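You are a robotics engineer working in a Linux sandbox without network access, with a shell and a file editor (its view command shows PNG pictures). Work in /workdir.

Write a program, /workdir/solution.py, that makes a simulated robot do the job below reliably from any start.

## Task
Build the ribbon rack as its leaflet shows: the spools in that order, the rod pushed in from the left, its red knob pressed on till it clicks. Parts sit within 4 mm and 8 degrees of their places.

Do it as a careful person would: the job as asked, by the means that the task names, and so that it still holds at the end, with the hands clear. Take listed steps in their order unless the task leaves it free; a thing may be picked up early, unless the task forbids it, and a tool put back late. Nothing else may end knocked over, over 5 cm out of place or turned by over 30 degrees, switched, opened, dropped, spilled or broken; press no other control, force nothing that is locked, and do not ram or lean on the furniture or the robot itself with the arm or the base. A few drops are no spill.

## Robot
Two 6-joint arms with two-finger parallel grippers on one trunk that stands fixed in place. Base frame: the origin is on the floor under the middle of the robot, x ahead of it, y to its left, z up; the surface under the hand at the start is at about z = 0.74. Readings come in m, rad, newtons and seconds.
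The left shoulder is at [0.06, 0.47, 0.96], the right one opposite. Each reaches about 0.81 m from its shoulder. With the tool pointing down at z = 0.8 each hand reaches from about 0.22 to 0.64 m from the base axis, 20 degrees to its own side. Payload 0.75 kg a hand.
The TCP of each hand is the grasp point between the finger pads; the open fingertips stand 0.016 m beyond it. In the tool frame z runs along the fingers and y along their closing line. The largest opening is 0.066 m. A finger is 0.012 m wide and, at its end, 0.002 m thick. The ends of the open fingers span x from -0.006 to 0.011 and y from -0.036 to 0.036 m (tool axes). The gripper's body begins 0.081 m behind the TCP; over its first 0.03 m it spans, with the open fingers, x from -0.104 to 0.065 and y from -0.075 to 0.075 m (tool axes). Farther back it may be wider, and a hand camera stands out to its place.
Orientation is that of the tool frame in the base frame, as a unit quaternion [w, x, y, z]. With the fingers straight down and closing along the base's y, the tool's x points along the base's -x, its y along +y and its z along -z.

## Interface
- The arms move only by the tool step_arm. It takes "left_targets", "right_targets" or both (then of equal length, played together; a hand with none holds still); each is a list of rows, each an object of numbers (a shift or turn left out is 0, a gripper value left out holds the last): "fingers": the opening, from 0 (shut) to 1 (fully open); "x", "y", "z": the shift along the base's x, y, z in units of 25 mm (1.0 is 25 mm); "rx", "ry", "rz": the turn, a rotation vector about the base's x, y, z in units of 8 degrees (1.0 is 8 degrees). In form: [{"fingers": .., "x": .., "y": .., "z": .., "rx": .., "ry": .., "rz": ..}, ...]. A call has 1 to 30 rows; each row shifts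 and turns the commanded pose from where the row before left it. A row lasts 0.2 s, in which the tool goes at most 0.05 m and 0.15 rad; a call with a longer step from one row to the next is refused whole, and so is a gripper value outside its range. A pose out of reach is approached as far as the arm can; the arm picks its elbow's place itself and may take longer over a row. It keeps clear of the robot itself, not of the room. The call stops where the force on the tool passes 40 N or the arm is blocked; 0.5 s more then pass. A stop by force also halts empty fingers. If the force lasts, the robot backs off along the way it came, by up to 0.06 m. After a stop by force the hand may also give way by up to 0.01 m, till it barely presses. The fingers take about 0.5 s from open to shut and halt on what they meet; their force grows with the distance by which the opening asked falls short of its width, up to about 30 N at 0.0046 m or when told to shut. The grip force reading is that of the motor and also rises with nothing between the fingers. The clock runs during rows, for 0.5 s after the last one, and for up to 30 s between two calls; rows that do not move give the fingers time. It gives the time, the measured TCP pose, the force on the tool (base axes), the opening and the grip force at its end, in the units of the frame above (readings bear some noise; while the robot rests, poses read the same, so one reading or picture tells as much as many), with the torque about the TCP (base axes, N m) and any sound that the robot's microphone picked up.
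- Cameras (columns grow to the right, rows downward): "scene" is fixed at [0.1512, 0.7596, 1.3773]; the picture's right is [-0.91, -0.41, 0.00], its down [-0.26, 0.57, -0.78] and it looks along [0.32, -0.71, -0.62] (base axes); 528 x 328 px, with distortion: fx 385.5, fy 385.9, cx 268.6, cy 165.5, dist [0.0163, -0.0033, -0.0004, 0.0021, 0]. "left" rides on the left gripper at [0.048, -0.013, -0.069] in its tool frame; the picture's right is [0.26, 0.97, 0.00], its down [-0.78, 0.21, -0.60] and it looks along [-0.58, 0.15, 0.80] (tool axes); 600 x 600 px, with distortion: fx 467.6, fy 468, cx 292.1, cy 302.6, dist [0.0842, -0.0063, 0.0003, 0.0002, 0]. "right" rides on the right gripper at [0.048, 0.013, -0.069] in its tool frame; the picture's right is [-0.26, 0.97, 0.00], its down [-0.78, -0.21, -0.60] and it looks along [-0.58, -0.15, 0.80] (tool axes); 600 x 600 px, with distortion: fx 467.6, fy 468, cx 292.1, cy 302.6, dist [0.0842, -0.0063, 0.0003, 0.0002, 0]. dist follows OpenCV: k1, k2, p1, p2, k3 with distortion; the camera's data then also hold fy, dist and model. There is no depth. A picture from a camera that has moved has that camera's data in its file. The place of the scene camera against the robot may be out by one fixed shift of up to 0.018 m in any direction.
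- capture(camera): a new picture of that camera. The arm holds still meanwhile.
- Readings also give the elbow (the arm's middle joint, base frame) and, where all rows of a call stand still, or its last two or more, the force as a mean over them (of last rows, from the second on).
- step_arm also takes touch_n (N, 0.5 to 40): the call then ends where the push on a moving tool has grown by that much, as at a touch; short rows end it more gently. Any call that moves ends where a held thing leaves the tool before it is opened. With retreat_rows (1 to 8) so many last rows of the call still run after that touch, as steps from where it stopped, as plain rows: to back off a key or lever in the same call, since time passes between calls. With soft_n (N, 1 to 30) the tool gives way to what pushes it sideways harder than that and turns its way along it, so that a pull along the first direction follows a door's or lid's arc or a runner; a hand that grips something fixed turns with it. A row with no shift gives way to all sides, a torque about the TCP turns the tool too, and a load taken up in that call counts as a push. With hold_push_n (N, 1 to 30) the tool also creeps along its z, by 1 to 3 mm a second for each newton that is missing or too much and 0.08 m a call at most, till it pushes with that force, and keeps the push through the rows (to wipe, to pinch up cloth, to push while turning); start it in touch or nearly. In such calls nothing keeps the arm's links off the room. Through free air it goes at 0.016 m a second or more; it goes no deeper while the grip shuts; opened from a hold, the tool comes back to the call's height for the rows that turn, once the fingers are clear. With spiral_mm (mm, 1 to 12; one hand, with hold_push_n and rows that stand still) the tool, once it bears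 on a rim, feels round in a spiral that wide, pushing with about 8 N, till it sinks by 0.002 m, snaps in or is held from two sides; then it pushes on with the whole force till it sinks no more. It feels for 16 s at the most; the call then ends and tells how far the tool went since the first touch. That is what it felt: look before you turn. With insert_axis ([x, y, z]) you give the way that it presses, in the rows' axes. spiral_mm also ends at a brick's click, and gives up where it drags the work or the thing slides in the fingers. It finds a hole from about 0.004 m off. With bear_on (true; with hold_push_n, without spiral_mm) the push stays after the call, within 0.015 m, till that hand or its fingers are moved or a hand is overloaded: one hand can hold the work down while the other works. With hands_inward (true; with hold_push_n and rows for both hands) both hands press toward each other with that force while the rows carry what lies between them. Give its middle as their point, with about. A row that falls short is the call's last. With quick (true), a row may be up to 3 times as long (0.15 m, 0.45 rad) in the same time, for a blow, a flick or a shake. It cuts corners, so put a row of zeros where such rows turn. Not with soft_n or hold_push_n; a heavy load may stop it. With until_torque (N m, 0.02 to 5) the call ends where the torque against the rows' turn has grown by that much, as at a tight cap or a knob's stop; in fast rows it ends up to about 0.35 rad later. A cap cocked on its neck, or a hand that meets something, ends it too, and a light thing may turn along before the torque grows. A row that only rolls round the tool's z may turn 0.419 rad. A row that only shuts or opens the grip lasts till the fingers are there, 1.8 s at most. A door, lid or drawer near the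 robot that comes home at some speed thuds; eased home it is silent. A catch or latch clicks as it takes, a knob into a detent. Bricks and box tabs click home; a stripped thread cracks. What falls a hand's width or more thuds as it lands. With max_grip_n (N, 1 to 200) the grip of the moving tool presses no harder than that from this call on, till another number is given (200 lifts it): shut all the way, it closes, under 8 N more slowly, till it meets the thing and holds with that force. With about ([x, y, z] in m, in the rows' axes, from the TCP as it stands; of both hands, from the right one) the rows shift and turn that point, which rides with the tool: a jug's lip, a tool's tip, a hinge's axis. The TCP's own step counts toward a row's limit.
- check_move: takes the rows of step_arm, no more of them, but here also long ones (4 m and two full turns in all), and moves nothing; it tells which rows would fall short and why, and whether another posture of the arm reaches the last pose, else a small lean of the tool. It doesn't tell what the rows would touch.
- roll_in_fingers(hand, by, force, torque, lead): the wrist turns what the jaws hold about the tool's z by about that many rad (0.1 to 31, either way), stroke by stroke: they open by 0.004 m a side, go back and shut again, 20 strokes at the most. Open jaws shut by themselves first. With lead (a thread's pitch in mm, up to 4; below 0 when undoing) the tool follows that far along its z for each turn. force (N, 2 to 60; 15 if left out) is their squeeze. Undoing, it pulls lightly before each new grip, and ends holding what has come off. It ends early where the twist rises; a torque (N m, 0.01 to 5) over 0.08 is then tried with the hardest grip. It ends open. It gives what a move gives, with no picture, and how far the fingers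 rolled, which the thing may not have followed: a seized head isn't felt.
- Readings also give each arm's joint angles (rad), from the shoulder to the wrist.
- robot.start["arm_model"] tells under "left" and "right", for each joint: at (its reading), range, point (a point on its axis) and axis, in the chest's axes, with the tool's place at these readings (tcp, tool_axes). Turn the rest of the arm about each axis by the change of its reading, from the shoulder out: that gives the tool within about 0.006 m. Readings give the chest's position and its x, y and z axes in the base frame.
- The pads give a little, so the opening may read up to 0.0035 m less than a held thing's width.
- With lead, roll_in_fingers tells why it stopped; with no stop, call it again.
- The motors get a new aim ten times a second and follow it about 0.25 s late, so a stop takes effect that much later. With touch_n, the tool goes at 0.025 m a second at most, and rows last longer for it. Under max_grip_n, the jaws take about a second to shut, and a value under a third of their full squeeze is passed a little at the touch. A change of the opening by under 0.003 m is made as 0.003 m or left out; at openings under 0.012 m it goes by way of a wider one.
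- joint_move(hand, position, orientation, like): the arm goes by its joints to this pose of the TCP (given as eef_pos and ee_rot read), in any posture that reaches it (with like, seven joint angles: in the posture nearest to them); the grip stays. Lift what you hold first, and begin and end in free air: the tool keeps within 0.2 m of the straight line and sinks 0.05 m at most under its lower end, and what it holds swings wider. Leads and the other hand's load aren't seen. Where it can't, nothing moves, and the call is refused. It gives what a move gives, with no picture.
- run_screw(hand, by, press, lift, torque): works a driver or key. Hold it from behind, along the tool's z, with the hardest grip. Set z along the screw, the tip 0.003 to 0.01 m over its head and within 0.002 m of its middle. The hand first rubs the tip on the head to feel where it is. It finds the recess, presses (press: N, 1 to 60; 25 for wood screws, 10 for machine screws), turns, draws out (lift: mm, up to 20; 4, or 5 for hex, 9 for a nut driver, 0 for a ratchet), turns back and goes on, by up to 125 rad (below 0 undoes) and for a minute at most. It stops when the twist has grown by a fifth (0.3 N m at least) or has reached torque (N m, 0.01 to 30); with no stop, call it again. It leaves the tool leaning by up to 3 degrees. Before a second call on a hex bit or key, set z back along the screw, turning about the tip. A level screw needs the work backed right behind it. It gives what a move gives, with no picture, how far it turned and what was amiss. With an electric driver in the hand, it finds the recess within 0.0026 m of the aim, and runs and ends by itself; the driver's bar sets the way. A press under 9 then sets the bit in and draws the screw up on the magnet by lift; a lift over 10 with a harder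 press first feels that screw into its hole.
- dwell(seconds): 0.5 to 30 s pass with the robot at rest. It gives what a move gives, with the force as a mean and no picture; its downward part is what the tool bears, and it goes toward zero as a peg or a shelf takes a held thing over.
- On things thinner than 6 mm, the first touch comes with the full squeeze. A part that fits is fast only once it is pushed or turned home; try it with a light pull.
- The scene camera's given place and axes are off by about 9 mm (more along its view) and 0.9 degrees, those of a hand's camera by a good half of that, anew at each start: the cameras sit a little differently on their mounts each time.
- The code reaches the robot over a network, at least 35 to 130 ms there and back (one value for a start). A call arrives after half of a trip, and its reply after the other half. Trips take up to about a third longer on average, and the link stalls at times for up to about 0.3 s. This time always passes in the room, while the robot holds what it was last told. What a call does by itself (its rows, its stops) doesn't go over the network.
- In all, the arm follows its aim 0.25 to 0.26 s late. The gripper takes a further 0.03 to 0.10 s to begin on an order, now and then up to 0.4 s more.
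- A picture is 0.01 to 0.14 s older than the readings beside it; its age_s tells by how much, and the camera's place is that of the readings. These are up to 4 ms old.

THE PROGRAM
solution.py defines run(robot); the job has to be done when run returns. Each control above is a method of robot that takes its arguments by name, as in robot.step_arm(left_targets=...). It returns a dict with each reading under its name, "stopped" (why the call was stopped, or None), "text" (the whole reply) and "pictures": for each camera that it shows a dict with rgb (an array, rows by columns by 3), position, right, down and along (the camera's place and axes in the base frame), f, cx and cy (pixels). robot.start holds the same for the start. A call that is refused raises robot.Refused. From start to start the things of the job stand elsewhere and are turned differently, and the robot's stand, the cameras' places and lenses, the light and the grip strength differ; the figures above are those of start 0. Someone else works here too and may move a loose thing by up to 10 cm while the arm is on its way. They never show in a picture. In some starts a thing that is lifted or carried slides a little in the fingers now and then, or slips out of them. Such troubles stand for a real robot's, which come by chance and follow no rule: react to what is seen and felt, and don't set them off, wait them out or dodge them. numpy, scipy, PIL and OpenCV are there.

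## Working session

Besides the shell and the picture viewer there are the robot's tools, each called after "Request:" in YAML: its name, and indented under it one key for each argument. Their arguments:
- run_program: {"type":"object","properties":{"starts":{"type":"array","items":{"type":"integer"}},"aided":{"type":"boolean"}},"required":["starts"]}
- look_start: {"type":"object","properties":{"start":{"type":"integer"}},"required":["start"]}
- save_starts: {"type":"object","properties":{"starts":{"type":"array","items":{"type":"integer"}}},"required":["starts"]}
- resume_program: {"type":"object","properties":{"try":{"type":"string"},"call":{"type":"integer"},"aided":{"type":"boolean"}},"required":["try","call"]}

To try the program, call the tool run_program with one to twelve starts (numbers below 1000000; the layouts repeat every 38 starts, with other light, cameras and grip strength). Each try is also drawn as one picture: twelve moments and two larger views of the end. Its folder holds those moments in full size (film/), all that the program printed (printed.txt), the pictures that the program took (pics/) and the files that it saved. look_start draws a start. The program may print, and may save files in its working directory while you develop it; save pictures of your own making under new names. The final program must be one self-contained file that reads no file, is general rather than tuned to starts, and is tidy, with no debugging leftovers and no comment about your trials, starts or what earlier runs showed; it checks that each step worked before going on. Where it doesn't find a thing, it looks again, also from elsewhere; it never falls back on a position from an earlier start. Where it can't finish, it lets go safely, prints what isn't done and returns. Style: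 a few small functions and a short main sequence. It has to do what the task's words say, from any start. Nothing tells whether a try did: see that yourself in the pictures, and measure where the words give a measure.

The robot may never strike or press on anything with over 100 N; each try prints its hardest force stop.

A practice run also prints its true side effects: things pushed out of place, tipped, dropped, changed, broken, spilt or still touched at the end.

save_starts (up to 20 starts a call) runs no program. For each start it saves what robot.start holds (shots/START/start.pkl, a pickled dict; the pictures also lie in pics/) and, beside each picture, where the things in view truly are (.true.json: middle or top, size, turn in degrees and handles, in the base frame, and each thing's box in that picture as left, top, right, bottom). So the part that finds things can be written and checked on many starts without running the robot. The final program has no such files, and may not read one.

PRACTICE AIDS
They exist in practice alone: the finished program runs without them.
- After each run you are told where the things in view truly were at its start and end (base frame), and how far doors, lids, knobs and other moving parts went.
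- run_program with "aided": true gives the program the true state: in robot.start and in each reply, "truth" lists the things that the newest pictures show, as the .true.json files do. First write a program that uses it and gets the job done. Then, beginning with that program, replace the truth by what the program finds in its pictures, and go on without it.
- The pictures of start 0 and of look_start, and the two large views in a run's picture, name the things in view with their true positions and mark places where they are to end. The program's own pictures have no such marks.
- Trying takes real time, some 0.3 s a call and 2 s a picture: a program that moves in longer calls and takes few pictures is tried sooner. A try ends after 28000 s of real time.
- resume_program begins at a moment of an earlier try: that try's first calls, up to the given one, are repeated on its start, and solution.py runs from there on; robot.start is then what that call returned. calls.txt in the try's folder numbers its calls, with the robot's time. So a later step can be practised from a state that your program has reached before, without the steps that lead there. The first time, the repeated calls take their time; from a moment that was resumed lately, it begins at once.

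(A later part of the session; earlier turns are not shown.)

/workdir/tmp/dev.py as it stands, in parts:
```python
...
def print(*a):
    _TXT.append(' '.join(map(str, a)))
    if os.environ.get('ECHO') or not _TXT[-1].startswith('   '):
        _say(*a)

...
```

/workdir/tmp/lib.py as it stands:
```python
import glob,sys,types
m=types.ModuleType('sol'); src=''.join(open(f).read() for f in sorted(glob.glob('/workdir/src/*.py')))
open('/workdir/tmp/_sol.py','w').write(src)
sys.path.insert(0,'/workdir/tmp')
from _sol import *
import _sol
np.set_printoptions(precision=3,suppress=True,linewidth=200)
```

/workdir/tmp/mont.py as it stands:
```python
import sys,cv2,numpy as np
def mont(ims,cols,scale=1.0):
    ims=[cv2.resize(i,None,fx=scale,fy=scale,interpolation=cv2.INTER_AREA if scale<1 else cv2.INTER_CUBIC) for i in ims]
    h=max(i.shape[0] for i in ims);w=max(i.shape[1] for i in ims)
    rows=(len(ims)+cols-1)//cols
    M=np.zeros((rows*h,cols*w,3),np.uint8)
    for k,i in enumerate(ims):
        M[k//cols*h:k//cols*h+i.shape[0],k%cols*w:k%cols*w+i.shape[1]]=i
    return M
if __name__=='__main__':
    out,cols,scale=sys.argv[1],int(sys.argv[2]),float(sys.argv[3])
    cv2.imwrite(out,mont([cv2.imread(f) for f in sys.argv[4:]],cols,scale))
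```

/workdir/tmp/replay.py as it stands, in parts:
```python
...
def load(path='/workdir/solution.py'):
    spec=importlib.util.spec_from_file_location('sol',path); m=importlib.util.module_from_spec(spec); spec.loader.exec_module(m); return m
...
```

View /workdir/runs/025_start0/film.png

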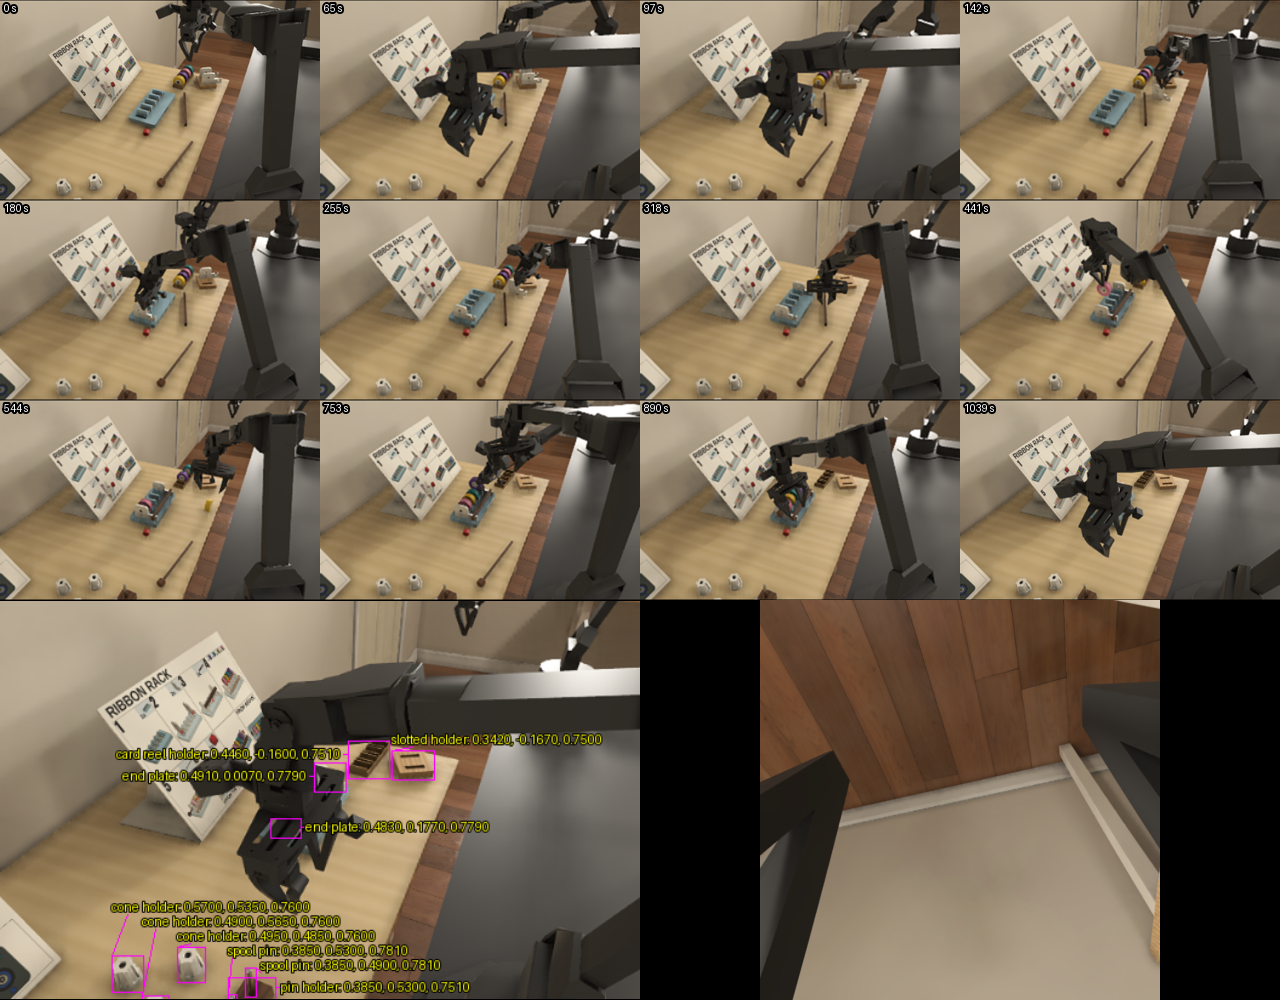

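```bash
cd /workdir; grep -n "measuring\|==\|!!" runs/025_start31/log.txt | cut -c1-200 | head -60; cat tmp/ov.py
```

```text
14:   == locate #0 t=0 base
23:   ov4 #7 l measuring bar    ok m 0.71 d 0.82 sh 1.00 su 0 step [-0.   0.2 -0.1 -0.   0.2 -0. ] at [371.5 251.9 749. ] yaw 100.9 ERR [  5.5 241.9  -0. ] (yaw 99.0 tilt 0)
27:   ov5 #9 l measuring bar    ok m 0.72 d 0.92 sh 0.75 su 2 step [-0.  -0.3 -0.1  0.1 -0.1 -0.3] at [370.6 251.2 749. ] yaw 100.7 ERR [  4.6 241.2  -0. ] (yaw 99.0 tilt 0)
44:   ov8 #16 r measuring bar    NO m 0.53 d 0.66 sh 1.00 su 7 step [ 1.2  0.3  2.   0.3  0.2 -0.2] at [372.4 254.2 748.9] yaw 101.1 ERR [  6.4 244.2  -0.1] (yaw 99.0 tilt 0)
50:   == locate #16 t=66 left end plate
60:   == grasp #18 t=77 right left end plate w 0.01 tcp [ 392. -211.  805.] yaw -3 tilt 10 lean 0
79:   == set_down #39 t=102 right left end plate tcp [337. -59. 801.] yaw -75 tilt 10 lean -0
84:   == grasp #49 t=124 left left end plate w 0.01 tcp [336. -59. 802.] yaw -75 tilt 15 lean 0
105:   == put #71 t=148 left left end plate tcp [542. 126. 805.] yaw -1 tilt 16 lean 0
135:   == verify #100 t=182 
139:   == locate #101 t=182 right end plate
153:   == grasp #106 t=199 right right end plate w 0.01 tcp [ 389. -165.  805.] yaw -3 tilt 30 lean 0
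171:   == put #124 t=221 right right end plate tcp [537. -43. 805.] yaw -1 tilt 30 lean 0
172:!! 126 step_arm None []
202:   == verify #152 t=253 
208:   == locate #153 t=253 measuring bar
224:   ov36 #162 r measuring bar    ok m 0.80 d 0.86 sh 0.78 su 1 step [-0.   0.1  0.4  0.   0.3 -0. ] at [289.2 -60.2 749. ] yaw 89.7 ERR [-76.8 -70.2   0. ] (yaw 99.0 tilt 0)
253:   ov42 #176 r measuring bar    ok m 0.64 d 0.75 sh 0.95 su 1 step [-0.  -0.   0.3  0.   0.3 -0. ] at [ 289.6 -104.6  749. ] yaw 89.6 ERR [ -76.4 -114.6    0. ] (yaw 99.0 tilt 0)
281:   ov48 #190 r measuring bar    ok m 0.66 d 0.76 sh 0.82 su 0 step [-0.  -0.   0.1  0.   0.2 -0. ] at [290.2 -61.4 749. ] yaw 89.6 ERR [-75.8 -71.4  -0. ] (yaw 99.0 tilt 0)
309:   ov54 #204 r measuring bar    ok m 0.81 d 0.85 sh 0.82 su 0 step [-0.  -0.   0.1  0.   0.2  0. ] at [290.1 -59.6 749. ] yaw 89.6 ERR [-75.9 -69.6  -0. ] (yaw 99.0 tilt 0)
326:Trouble: the measuring bar was not found
327:   == recover #210 t=475 
328:   == verify #212 t=481 
335:   == locate #215 t=485 measuring bar
350:   ov62 #223 r measuring bar    ok m 0.73 d 0.79 sh 0.96 su 0 step [-0.   8.4  0.2  0.   0.2 -0. ] at [ 289.9 -104.7  749. ] yaw 89.5 ERR [ -76.1 -114.7    0. ] (yaw 99.0 tilt 0)
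378:   ov68 #237 r measuring bar    ok m 0.77 d 0.83 sh 0.84 su 0 step [0.  1.7 0.  0.  0.1 0. ] at [290.4 -59.8 749. ] yaw 89.6 ERR [-75.6 -69.8  -0. ] (yaw 99.0 tilt 0)
409:   ov74 #251 r measuring bar    ok m 0.73 d 0.73 sh 0.95 su 0 step [-0.   1.4  0.1  0.   0.1  0. ] at [ 289.7 -103.7  749. ] yaw 89.5 ERR [ -76.3 -113.7   -0. ] (yaw 99.0 tilt 0)
436:   ov80 #265 r measuring bar    ok m 0.71 d 0.71 sh 0.94 su 0 step [ 0.   8.1  0.1  0.   0.1 -0. ] at [290.  -97.3 749. ] yaw 89.5 ERR [ -76.  -107.3    0. ] (yaw 99.0 tilt 0)
451:Trouble: the measuring bar was not found
452:   == recover #271 t=699 
453:   == verify #273 t=704 
457:   == locate #274 t=704 measuring bar
472:   ov87 #282 r measuring bar    ok m 0.75 d 0.75 sh 0.95 su 0 step [-0.   2.2  0.1  0.   0.1 -0. ] at [ 290.1 -103.1  749. ] yaw 89.4 ERR [ -75.9 -113.1    0. ] (yaw 99.0 tilt 0)
500:   ov93 #296 r measuring bar    ok m 0.71 d 0.71 sh 1.00 su 0 step [-0.  18.1  0.1 -0.   0.1  0. ] at [ 289.8 -129.2  749. ] yaw 89.4 ERR [ -76.2 -139.2   -0. ] (yaw 99.0 tilt 0)
528:   ov99 #310 r measuring bar    ok m 0.72 d 0.72 sh 0.96 su 0 step [-0.   0.1  0.1  0.   0.1 -0. ] at [ 290.1 -105.5  749. ] yaw 89.4 ERR [ -75.9 -115.5    0. ] (yaw 99.0 tilt 0)
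555:   ov105 #324 r measuring bar    ok m 0.73 d 0.81 sh 0.96 su 0 step [0.  8.6 0.1 0.  0.2 0. ] at [290.5 -97.3 749. ] yaw 89.5 ERR [ -75.5 -107.3   -0. ] (yaw 99.0 tilt 0)
570:Trouble: the measuring bar was not found
571:   == recover #330 t=916 
572:   == verify #332 t=922 
576:   == locate #333 t=922 measuring bar
591:   ov112 #341 r measuring bar    ok m 0.72 d 0.72 sh 0.94 su 0 step [0.  9.6 0.1 0.  0.1 0. ] at [290.3 -95.7 749. ] yaw 89.4 ERR [ -75.7 -105.7    0. ] (yaw 99.0 tilt 0)
619:   ov118 #355 r measuring bar    ok m 0.73 d 0.73 sh 0.94 su 0 step [ 0.   9.   0.1  0.   0.1 -0. ] at [290.2 -96.5 749. ] yaw 89.4 ERR [ -75.8 -106.5   -0. ] (yaw 99.0 tilt 0)
647:   ov124 #369 r measuring bar    ok m 0.73 d 0.73 sh 0.94 su 0 step [-0.1  7.6  0.1  0.   0.1 -0. ] at [290.  -97.1 749. ] yaw 89.4 ERR [ -76.  -107.1   -0. ] (yaw 99.0 tilt 0)
674:   ov130 #383 r measuring bar    ok m 0.73 d 0.79 sh 0.97 su 0 step [0.  8.8 0.2 0.  0.2 0. ] at [ 290.3 -105.1  749. ] yaw 89.5 ERR [ -75.7 -115.1    0. ] (yaw 99.0 tilt 0)
689:Trouble: the measuring bar was not found
690:   == recover #389 t=1137 
691:   == verify #391 t=1142 
695:   == locate #392 t=1142 measuring bar
711:   ov137 #400 r measuring bar    ok m 0.73 d 0.73 sh 0.94 su 0 step [ 0.   9.2  0.1  0.   0.1 -0. ] at [290.2 -97.2 749. ] yaw 89.4 ERR [ -75.8 -107.2   -0. ] (yaw 99.0 tilt 0)
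739:   ov143 #414 r measuring bar    ok m 0.72 d 0.72 sh 0.94 su 0 step [0.  7.9 0.1 0.  0.1 0. ] at [290.1 -97.4 749. ] yaw 89.4 ERR [ -75.9 -107.4    0. ] (yaw 99.0 tilt 0)
767:   ov149 #428 r measuring bar    ok m 0.70 d 0.78 sh 0.97 su 0 step [0.  8.3 0.2 0.  0.2 0. ] at [ 290.2 -106.1  749. ] yaw 89.4 ERR [ -75.8 -116.1    0. ] (yaw 99.0 tilt 0)
794:   ov155 #442 r measuring bar    ok m 0.72 d 0.72 sh 0.96 su 0 step [ 0.  10.4  0.1  0.   0.1 -0. ] at [ 289.7 -106.   749. ] yaw 89.4 ERR [ -76.3 -116.     0. ] (yaw 99.0 tilt 0)
809:Trouble: the measuring bar was not found
810:   == recover #448 t=1347 
811:   == verify #450 t=1352 
815:   == locate #451 t=1352 measuring bar
830:   ov162 #459 r measuring bar    ok m 0.69 d 0.69 sh 0.96 su 0 step [ 0.  10.5  0.1  0.   0.1  0. ] at [290.1 -94.8 749. ] yaw 89.4 ERR [ -75.9 -104.8   -0. ] (yaw 99.0 tilt 0)
858:   ov168 #473 r measuring bar    ok m 0.75 d 0.75 sh 0.96 su 0 step [-0.   6.5  0.1  0.   0.1  0. ] at [ 290.  -105.7  749. ] yaw 89.4 ERR [ -76.  -115.7   -0. ] (yaw 99.0 tilt 0)
886:   ov174 #487 r measuring bar    ok m 0.69 d 0.69 sh 0.94 su 0 step [ 0.   9.9  0.1  0.   0.1 -0. ] at [289.9 -95.7 749. ] yaw 89.4 ERR [ -76.1 -105.7    0. ] (yaw 99.0 tilt 0)
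913:   ov180 #501 r measuring bar    ok m 0.73 d 0.80 sh 0.96 su 0 step [0.  8.4 0.2 0.  0.2 0. ] at [290.1 -97.1 749. ] yaw 89.4 ERR [ -75.9 -107.1    0. ] (yaw 99.0 tilt 0)
import sys,cv2,glob
sys.path.insert(0,'/workdir/tmp')
from mont import mont
idx=eval(sys.argv[2]); cols=int(sys.argv[3]) if len(sys.argv)>3 else 4; sc=float(sys.argv[4]) if len(sys.argv)>4 else 0.65
ims=[cv2.imread(f'{sys.argv[1]}/ov_{i:03d}.jpg') for i in idx]
cv2.imwrite('/workdir/tmp/a.png',mont([i for i in ims if i is not None],cols,sc))
```

```bash
cd /workdir; python3 tmp/ov.py runs/025_start31 "[0,1,4,8,31,32,33,34,35,36,37,38]" 4 0.6; cat tmp/cl.py
```

```text
from lib import *
import pickle
from mont import mont
PAL=np.array([(150,200,220),(40,130,230),(20,50,110),(255,255,255),(0,0,0),(230,180,120),(130,130,0),(160,40,110),(200,150,255),(0,220,255),(0,0,220)],np.uint8)
def pair(p):
    v=View(p); return [v.rgb[::-1,::-1,::-1],PAL[v.classes][::-1,::-1]]
if __name__=='__main__':
    import sys
    from replay import dec
    ims=[]
    if sys.argv[1]=='shots':
        for s,h in eval(sys.argv[2]): ims+=pair(pickle.load(open(f'/workdir/shots/{s}/start.pkl','rb'))['pictures'][h])
    else:
        L=pickle.load(open(sys.argv[1]+'/log.pkl','rb'))
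        for i in eval(sys.argv[2]): ims+=pair(list(dec(L[i][2])['pictures'].values())[0])
    cv2.imwrite('/workdir/tmp/b.png',mont(ims,4,float(sys.argv[3]) if len(sys.argv)>3 else 0.65))
```

View /workdir/tmp/a.png

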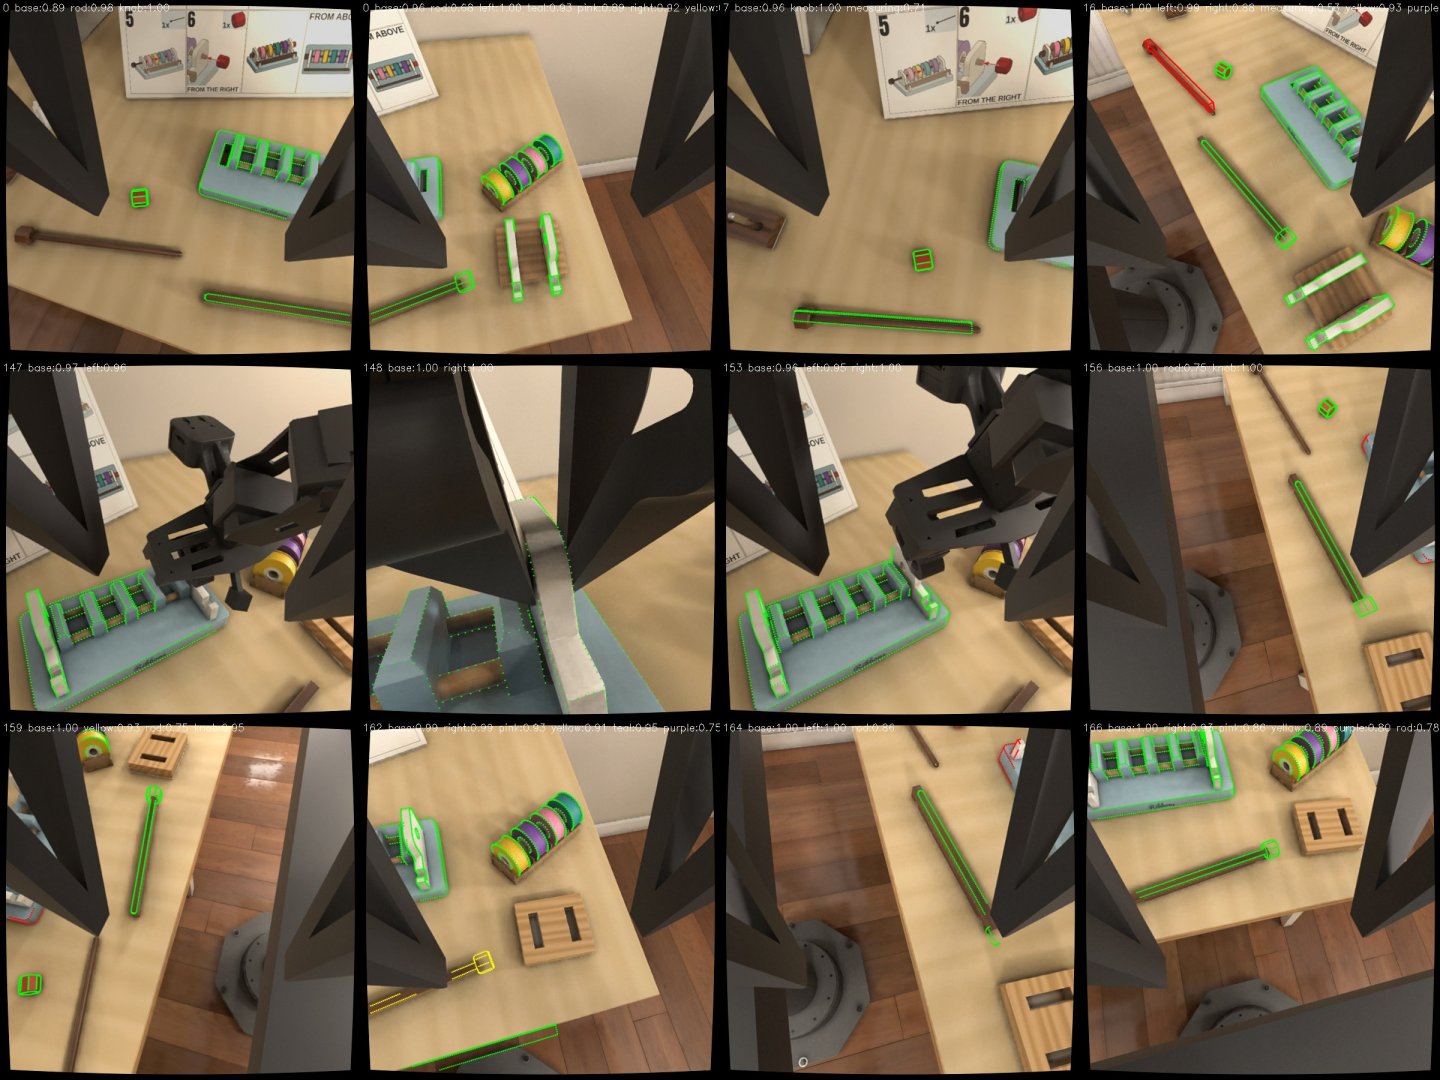

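```bash
cd /workdir; python3 - <<'EOF'
import pickle
L=pickle.load(open('runs/025_start31/log.pkl','rb'))
print(L[126][2]['text'][:700])
EOF
sed -n 171,178p runs/025_start31/log.txt | cut -c1-200; echo; grep -n -B26 -A30 "not gripped" runs/025_start22/log.txt | cut -c1-190
```

```text
clock: 229.6
left_eef_pos: [0.4048, 0.0657, 0.9787]
left_ee_rot: [0.126, 0.405, 0.906, -0.014]
left_force: [-6.3, 8.6, -1.9]
left_ft_torque: [-0.08, -0.04, -0.02]
left_opening: 0.066
left_grasp_force: 0.1
left_joint angles: [0.899, 0.459, 0.0, 1.215, -0.096, 1.236, 0.079]
left_elbow: [0.1761, 0.3241, 1.203]
left hand out of reach, approached as far as the arm can: row 20 (row 20: the arm would meet the other arm; short by 0.004 m and 0.0 rad)
right_eef_pos: [0.5341, -0.0288, 0.9226]
right_ee_rot: [0.276, 0.014, 0.961, 0.016]
right_force: [-9.0, -9.8, -2.0]
right_ft_torque: [-0.04, -0.05, -0.06]
right_opening: 0.0092
right_grasp_force: 27.1
right_joint angles: [0.871, 0.894, 0.0, 0.709, -0.43
   == put #124 t=221 right right end plate tcp [537. -43. 805.] yaw -1 tilt 30 lean 0
!! 126 step_arm None []
   ov27 #127 l base             ok m 0.98 d 0.90 sh 0.95 su 1 step [ 1.7 -1.   0.5 -0.1 -0.1  0.1] at [542.1  41.8 762. ] yaw 89.6 ERR [-0.9 -3.2  0. ] (yaw -90.0 tilt 0)
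   ov27 #127 l left end plate   ok m 0.93 d 0.74 sh 0.79 su 0 step [-0.1 -0.1 -0.1 -0.1  0.6  0.4] at [536.  126.5 779.3] yaw 89.8 ERR [-1.  -3.5  0.3] (yaw -90.0 tilt 0)
   ov27 #127 l right end plate  ok m 0.94 d 0.88 sh 0.65 su 1 step [ 1.1  1.1  0.6  0.   0.4 -0.2] at [534.2 -41.  891.3] yaw 89.1 ERR [-1.8 -5.  -0.7] (yaw -90.0 tilt 1)
   ov28 #128 r right end plate  ok m 0.94 d 0.87 sh 0.45 su 1 step [-0.3 -0.  -0.8 -0.5  0.  -0.1] at [535.4 -40.8 891.8] yaw 89.1 ERR [-0.6 -4.8 -0.2] (yaw -90.0 tilt 1)
   ov29 #130 l base             ok m 0.98 d 0.89 sh 0.84 su 0 step [-0. -0.  0.  0.  0. -0.] at [541.6  41.  762. ] yaw 89.5 ERR [-1.4 -4.   0. ] (yaw -90.0 tilt 0)
   ov29 #130 l left end plate   ok m 0.93 d 0.72 sh 0.79 su 0 step [-0.2 -0.   0.   0.2  0.2  0.2] at [535.4 125.7 779.4] yaw 89.9 ERR [-1.6 -4.3  0.4] (yaw -90.0 tilt 0)

342-   ov57 #240 l base             ok m 0.76 d 0.96 sh 0.43 su 0 step [-0.3 -0.2 -0.  -0.   0.   0. ] at [447. -59. 762.] yaw 89.5 ERR [ 4. -4.  0.] (yaw -90.0 tilt 0)
343-   ov57 #240 l left end plate   ok m 0.98 d 0.97 sh 0.66 su 0 step [ 0.1 -0.3 -0.2  0.3  0.3 -0.3] at [441.4  25.9 778.9] yaw 88.8 ERR [ 4.4 -4.1 -0.1] (yaw -90.0 tilt 0)
344-   lies left end plate [ 0.2 -0.4 -0.2  0.4  0.5 -0.7]
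345-   ov57 #240 l measuring bar    ok m 0.98 d 0.89 sh 0.60 su 0 step [ 0.1 -0.3 -0.  -0.6  0.6 -0.3] at [407.5 -58.5 775.5] yaw 89.0 ERR [ 4.5 -4.5 -0.5] (yaw -90.0 tilt 0)
346-   lies measuring bar [ 1.   0.2 -1.2 -1.1 -1.1 -0.6]
347-   ov57 #240 l pink spool       ok m 0.81 d 0.90 sh 0.69 su 0 step [-0.   0.7  0.  -0.3 -0.  -0.7] at [459.5  -4.5 791. ] yaw 88.8 ERR [ 4.5 -4.5 -0. ] (yaw 0.0 tilt 90)
348-   lies pink spool [-0.   0.6 -0.  -0.3  0.  -0.7]
349-   == locate #240 t=406 yellow spool
350-   ov58 #243 r teal spool       ok m 0.89 d 0.86 sh 0.66 su 2 step [-2.  -0.3  0.9 -0.4  0.2  0.4] at [ 589.6 -300.9  771.6] yaw -110.0 ERR [-0.4 -4.9  0.6] (yaw -21.0 tilt 90)
351-   ov58 #243 r purple spool     ok m 0.96 d 0.70 sh 0.80 su 0 step [-0.  -0.1  0.4 -0.1 -0.  -0.1] at [ 613.  -233.3  771.8] yaw -109.7 ERR [-0.  -5.3  0.8] (yaw -19.0 tilt 90)
352-   ov58 #243 r yellow spool     ok m 0.86 d 0.86 sh 0.81 su 0 step [ 0.  -0.   0.6  0.6  0.  -0. ] at [ 625.4 -199.5  771. ] yaw -109.2 ERR [ 1.4 -5.5 -0. ] (yaw -19.0 tilt 90)
353-   leg yellow spool right 4.8 False
354-   == grasp #243 t=415 right yellow spool w 0.02 tcp [ 621. -198.  797.] yaw -19 tilt 20 lean -1
355-   ov59 #245 r yellow spool     ok m 0.95 d 0.95 sh 0.69 su 0 step [ 0.5 -0.9 -1.  -0.1 -0.1 -0.2] at [ 625.5 -198.4  770.7] yaw -109.5 ERR [ 1.5 -4.4 -0.3] (yaw -19.0 tilt 90)
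356-   ov60 #247 r yellow spool     ok m 0.90 d 0.92 sh 0.77 su 0 step [-0.2 -0.1 -0.2 -0.2 -0.   0.1] at [ 625.8 -198.4  770.6] yaw -109.4 ERR [ 1.8 -4.4 -0.4] (yaw -19.0 tilt 90)
357-   feed [-12.3   7.1  32.7]
358-   feed [-8.8  2.6 31.4]
359-   feed [-9.9  1.6 28.8]
360-   feed [-8.8  1.9 26.6]
361-   feed [-7.   4.3 26.1]
362-   feed [-8.   3.3 23.7]
363-   feed [-9.3  2.1 17.5]
364-   feed [-5.1  2.5 17.8]
365-   feed [-5.1  1.7 17.5]
366-   feed [-4.7  1.8 17.8]
367-   gripped 0.0 [ -1.6  -0.2 -16.7  -0.1  -0.3   0.3]
368:Trouble: the yellow spool was not gripped
369-   == recover #258 t=434 
370-   == verify #264 t=441 
371-   ov62 #267 r base             ok m 0.94 d 0.91 sh 0.79 su 1 step [-1.1 -1.   0.5 -0.1  0.   0.1] at [445.8 -59.7 762. ] yaw 89.6 ERR [ 2.8 -4.7  0. ] (yaw -90.0 tilt 0)
372-   ov62 #267 r left end plate   ok m 1.00 d 0.90 sh 0.38 su 0 step [-0.3  0.3  0.  -0.3 -0.3  0.5] at [439.8  25.4 778.9] yaw 89.5 ERR [ 2.8 -4.6 -0.1] (yaw -90.0 tilt 0)
373-   lies left end plate [-0.  -0.1 -0.2  0.   0.2 -0.2]
374-   ov62 #267 r right end plate  ok m 1.00 d 0.94 sh 0.40 su 0 step [ 0.3 -0.1 -0.4  0.6 -0.1  0.6] at [ 438.8 -144.9  778.6] yaw 89.0 ERR [ 1.8 -4.9 -0.4] (yaw -90.0 tilt 0)
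375-   lies right end plate [ 0.1 -0.4 -0.6 -0.   0.4 -0.6]
376-   ov62 #267 r measuring bar    ok m 0.92 d 1.00 sh 0.72 su 1 step [-0.2  0.4 -0.4  0.5  1.3  0.2] at [406.2 -58.8 775.1] yaw 89.3 ERR [ 3.2 -4.8 -0.9] (yaw -90.0 tilt 0)
377-   lies measuring bar [ 0.8  0.6 -1.5 -0.6  0.2 -0.3]
378-   ov62 #267 r pink spool       ok m 1.00 d 0.68 sh 0.87 su 0 step [-0.2  0.2  0.6 -1.1 -0.  -0.3] at [457.9  -5.  791.5] yaw 88.6 ERR [ 2.9 -5.   0.5] (yaw 0.0 tilt 90)
379-   lies pink spool [-0.2  0.8  0.6 -1.4  0.  -1. ]
380-   == locate #267 t=445 yellow spool
381-   ov63 #269 r teal spool       ok m 0.92 d 0.89 sh 0.58 su 0 step [-0.4 -0.5 -0.1 -0.1  0.   0.3] at [ 589.8 -300.8  771.5] yaw -109.9 ERR [-0.2 -4.8  0.5] (yaw -21.0 tilt 90)
382-   ov63 #269 r purple spool     ok m 0.95 d 0.69 sh 0.78 su 0 step [ 0.1 -0.1  0.3 -0.1 -0.  -0. ] at [ 613.1 -233.2  771.8] yaw -109.7 ERR [ 0.1 -5.2  0.8] (yaw -19.0 tilt 90)
383-   ov63 #269 r yellow spool     ok m 0.84 d 0.82 sh 0.79 su 0 step [-0.   0.   0.4  0.4  0.   0. ] at [ 625.7 -199.5  770.8] yaw -109.4 ERR [ 1.7 -5.5 -0.2] (yaw 163.0 tilt 90)
384-   leg yellow spool right 4.0 False
385-   == grasp #269 t=450 right yellow spool w 0.02 tcp [ 613. -195.  794.] yaw 161 tilt -20 lean 0
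386-   ov64 #271 r base             ok m 0.83 d 0.98 sh 0.44 su 2 step [ 2.5  1.1  0.7  0.1  0.1 -0.1] at [447.  -59.5 762. ] yaw 89.8 ERR [ 4.  -4.5  0. ] (yaw -90.0 tilt 0)
387-   ov64 #271 r right end plate  ok m 0.97 d 0.88 sh 0.29 su 1 step [-0.2  0.7  0.5  0.  -0.3  0.4] at [ 440.  -144.2  779. ] yaw 89.5 ERR [ 3.  -4.2  0. ] (yaw -90.0 tilt 0)
388-   ov64 #271 r yellow spool     ok m 0.78 d 0.67 sh 0.83 su 0 step [-1.4 -0.6 -0.6 -0.1 -0.1  0.1] at [ 627.6 -199.2  770.4] yaw -109.0 ERR [ 3.6 -5.2 -0.6] (yaw 163.0 tilt 90)
389-   ov65 #273 r base             ok m 0.98 d 1.00 sh 0.14 su 0 step [ 0.  -0.1 -0.1  0.   0.1 -0. ] at [447.2 -59.4 762. ] yaw 89.8 ERR [ 4.2 -4.4  0. ] (yaw -90.0 tilt 0)
390-   ov65 #273 r yellow spool     ok m 0.82 d 0.74 sh 0.83 su 0 step [ 0.2 -0.2 -0.4 -0.1 -0.   0.2] at [ 627.7 -198.9  770.3] yaw -108.8 ERR [ 3.7 -4.9 -0.7] (yaw 163.0 tilt 90)
391-   feed [-13.1   4.9  32.4]
392-   feed [-10.1   4.   31.4]
393-   feed [-9.3  3.8 29.6]
394-   feed [-8.7  4.  26.9]
395-   feed [-8.5  4.3 24.3]
396-   feed [-7.6  3.1 22.9]
397-   feed [-7.7  3.  19.7]
398-   feed [-6.6  2.4 16.7]
```

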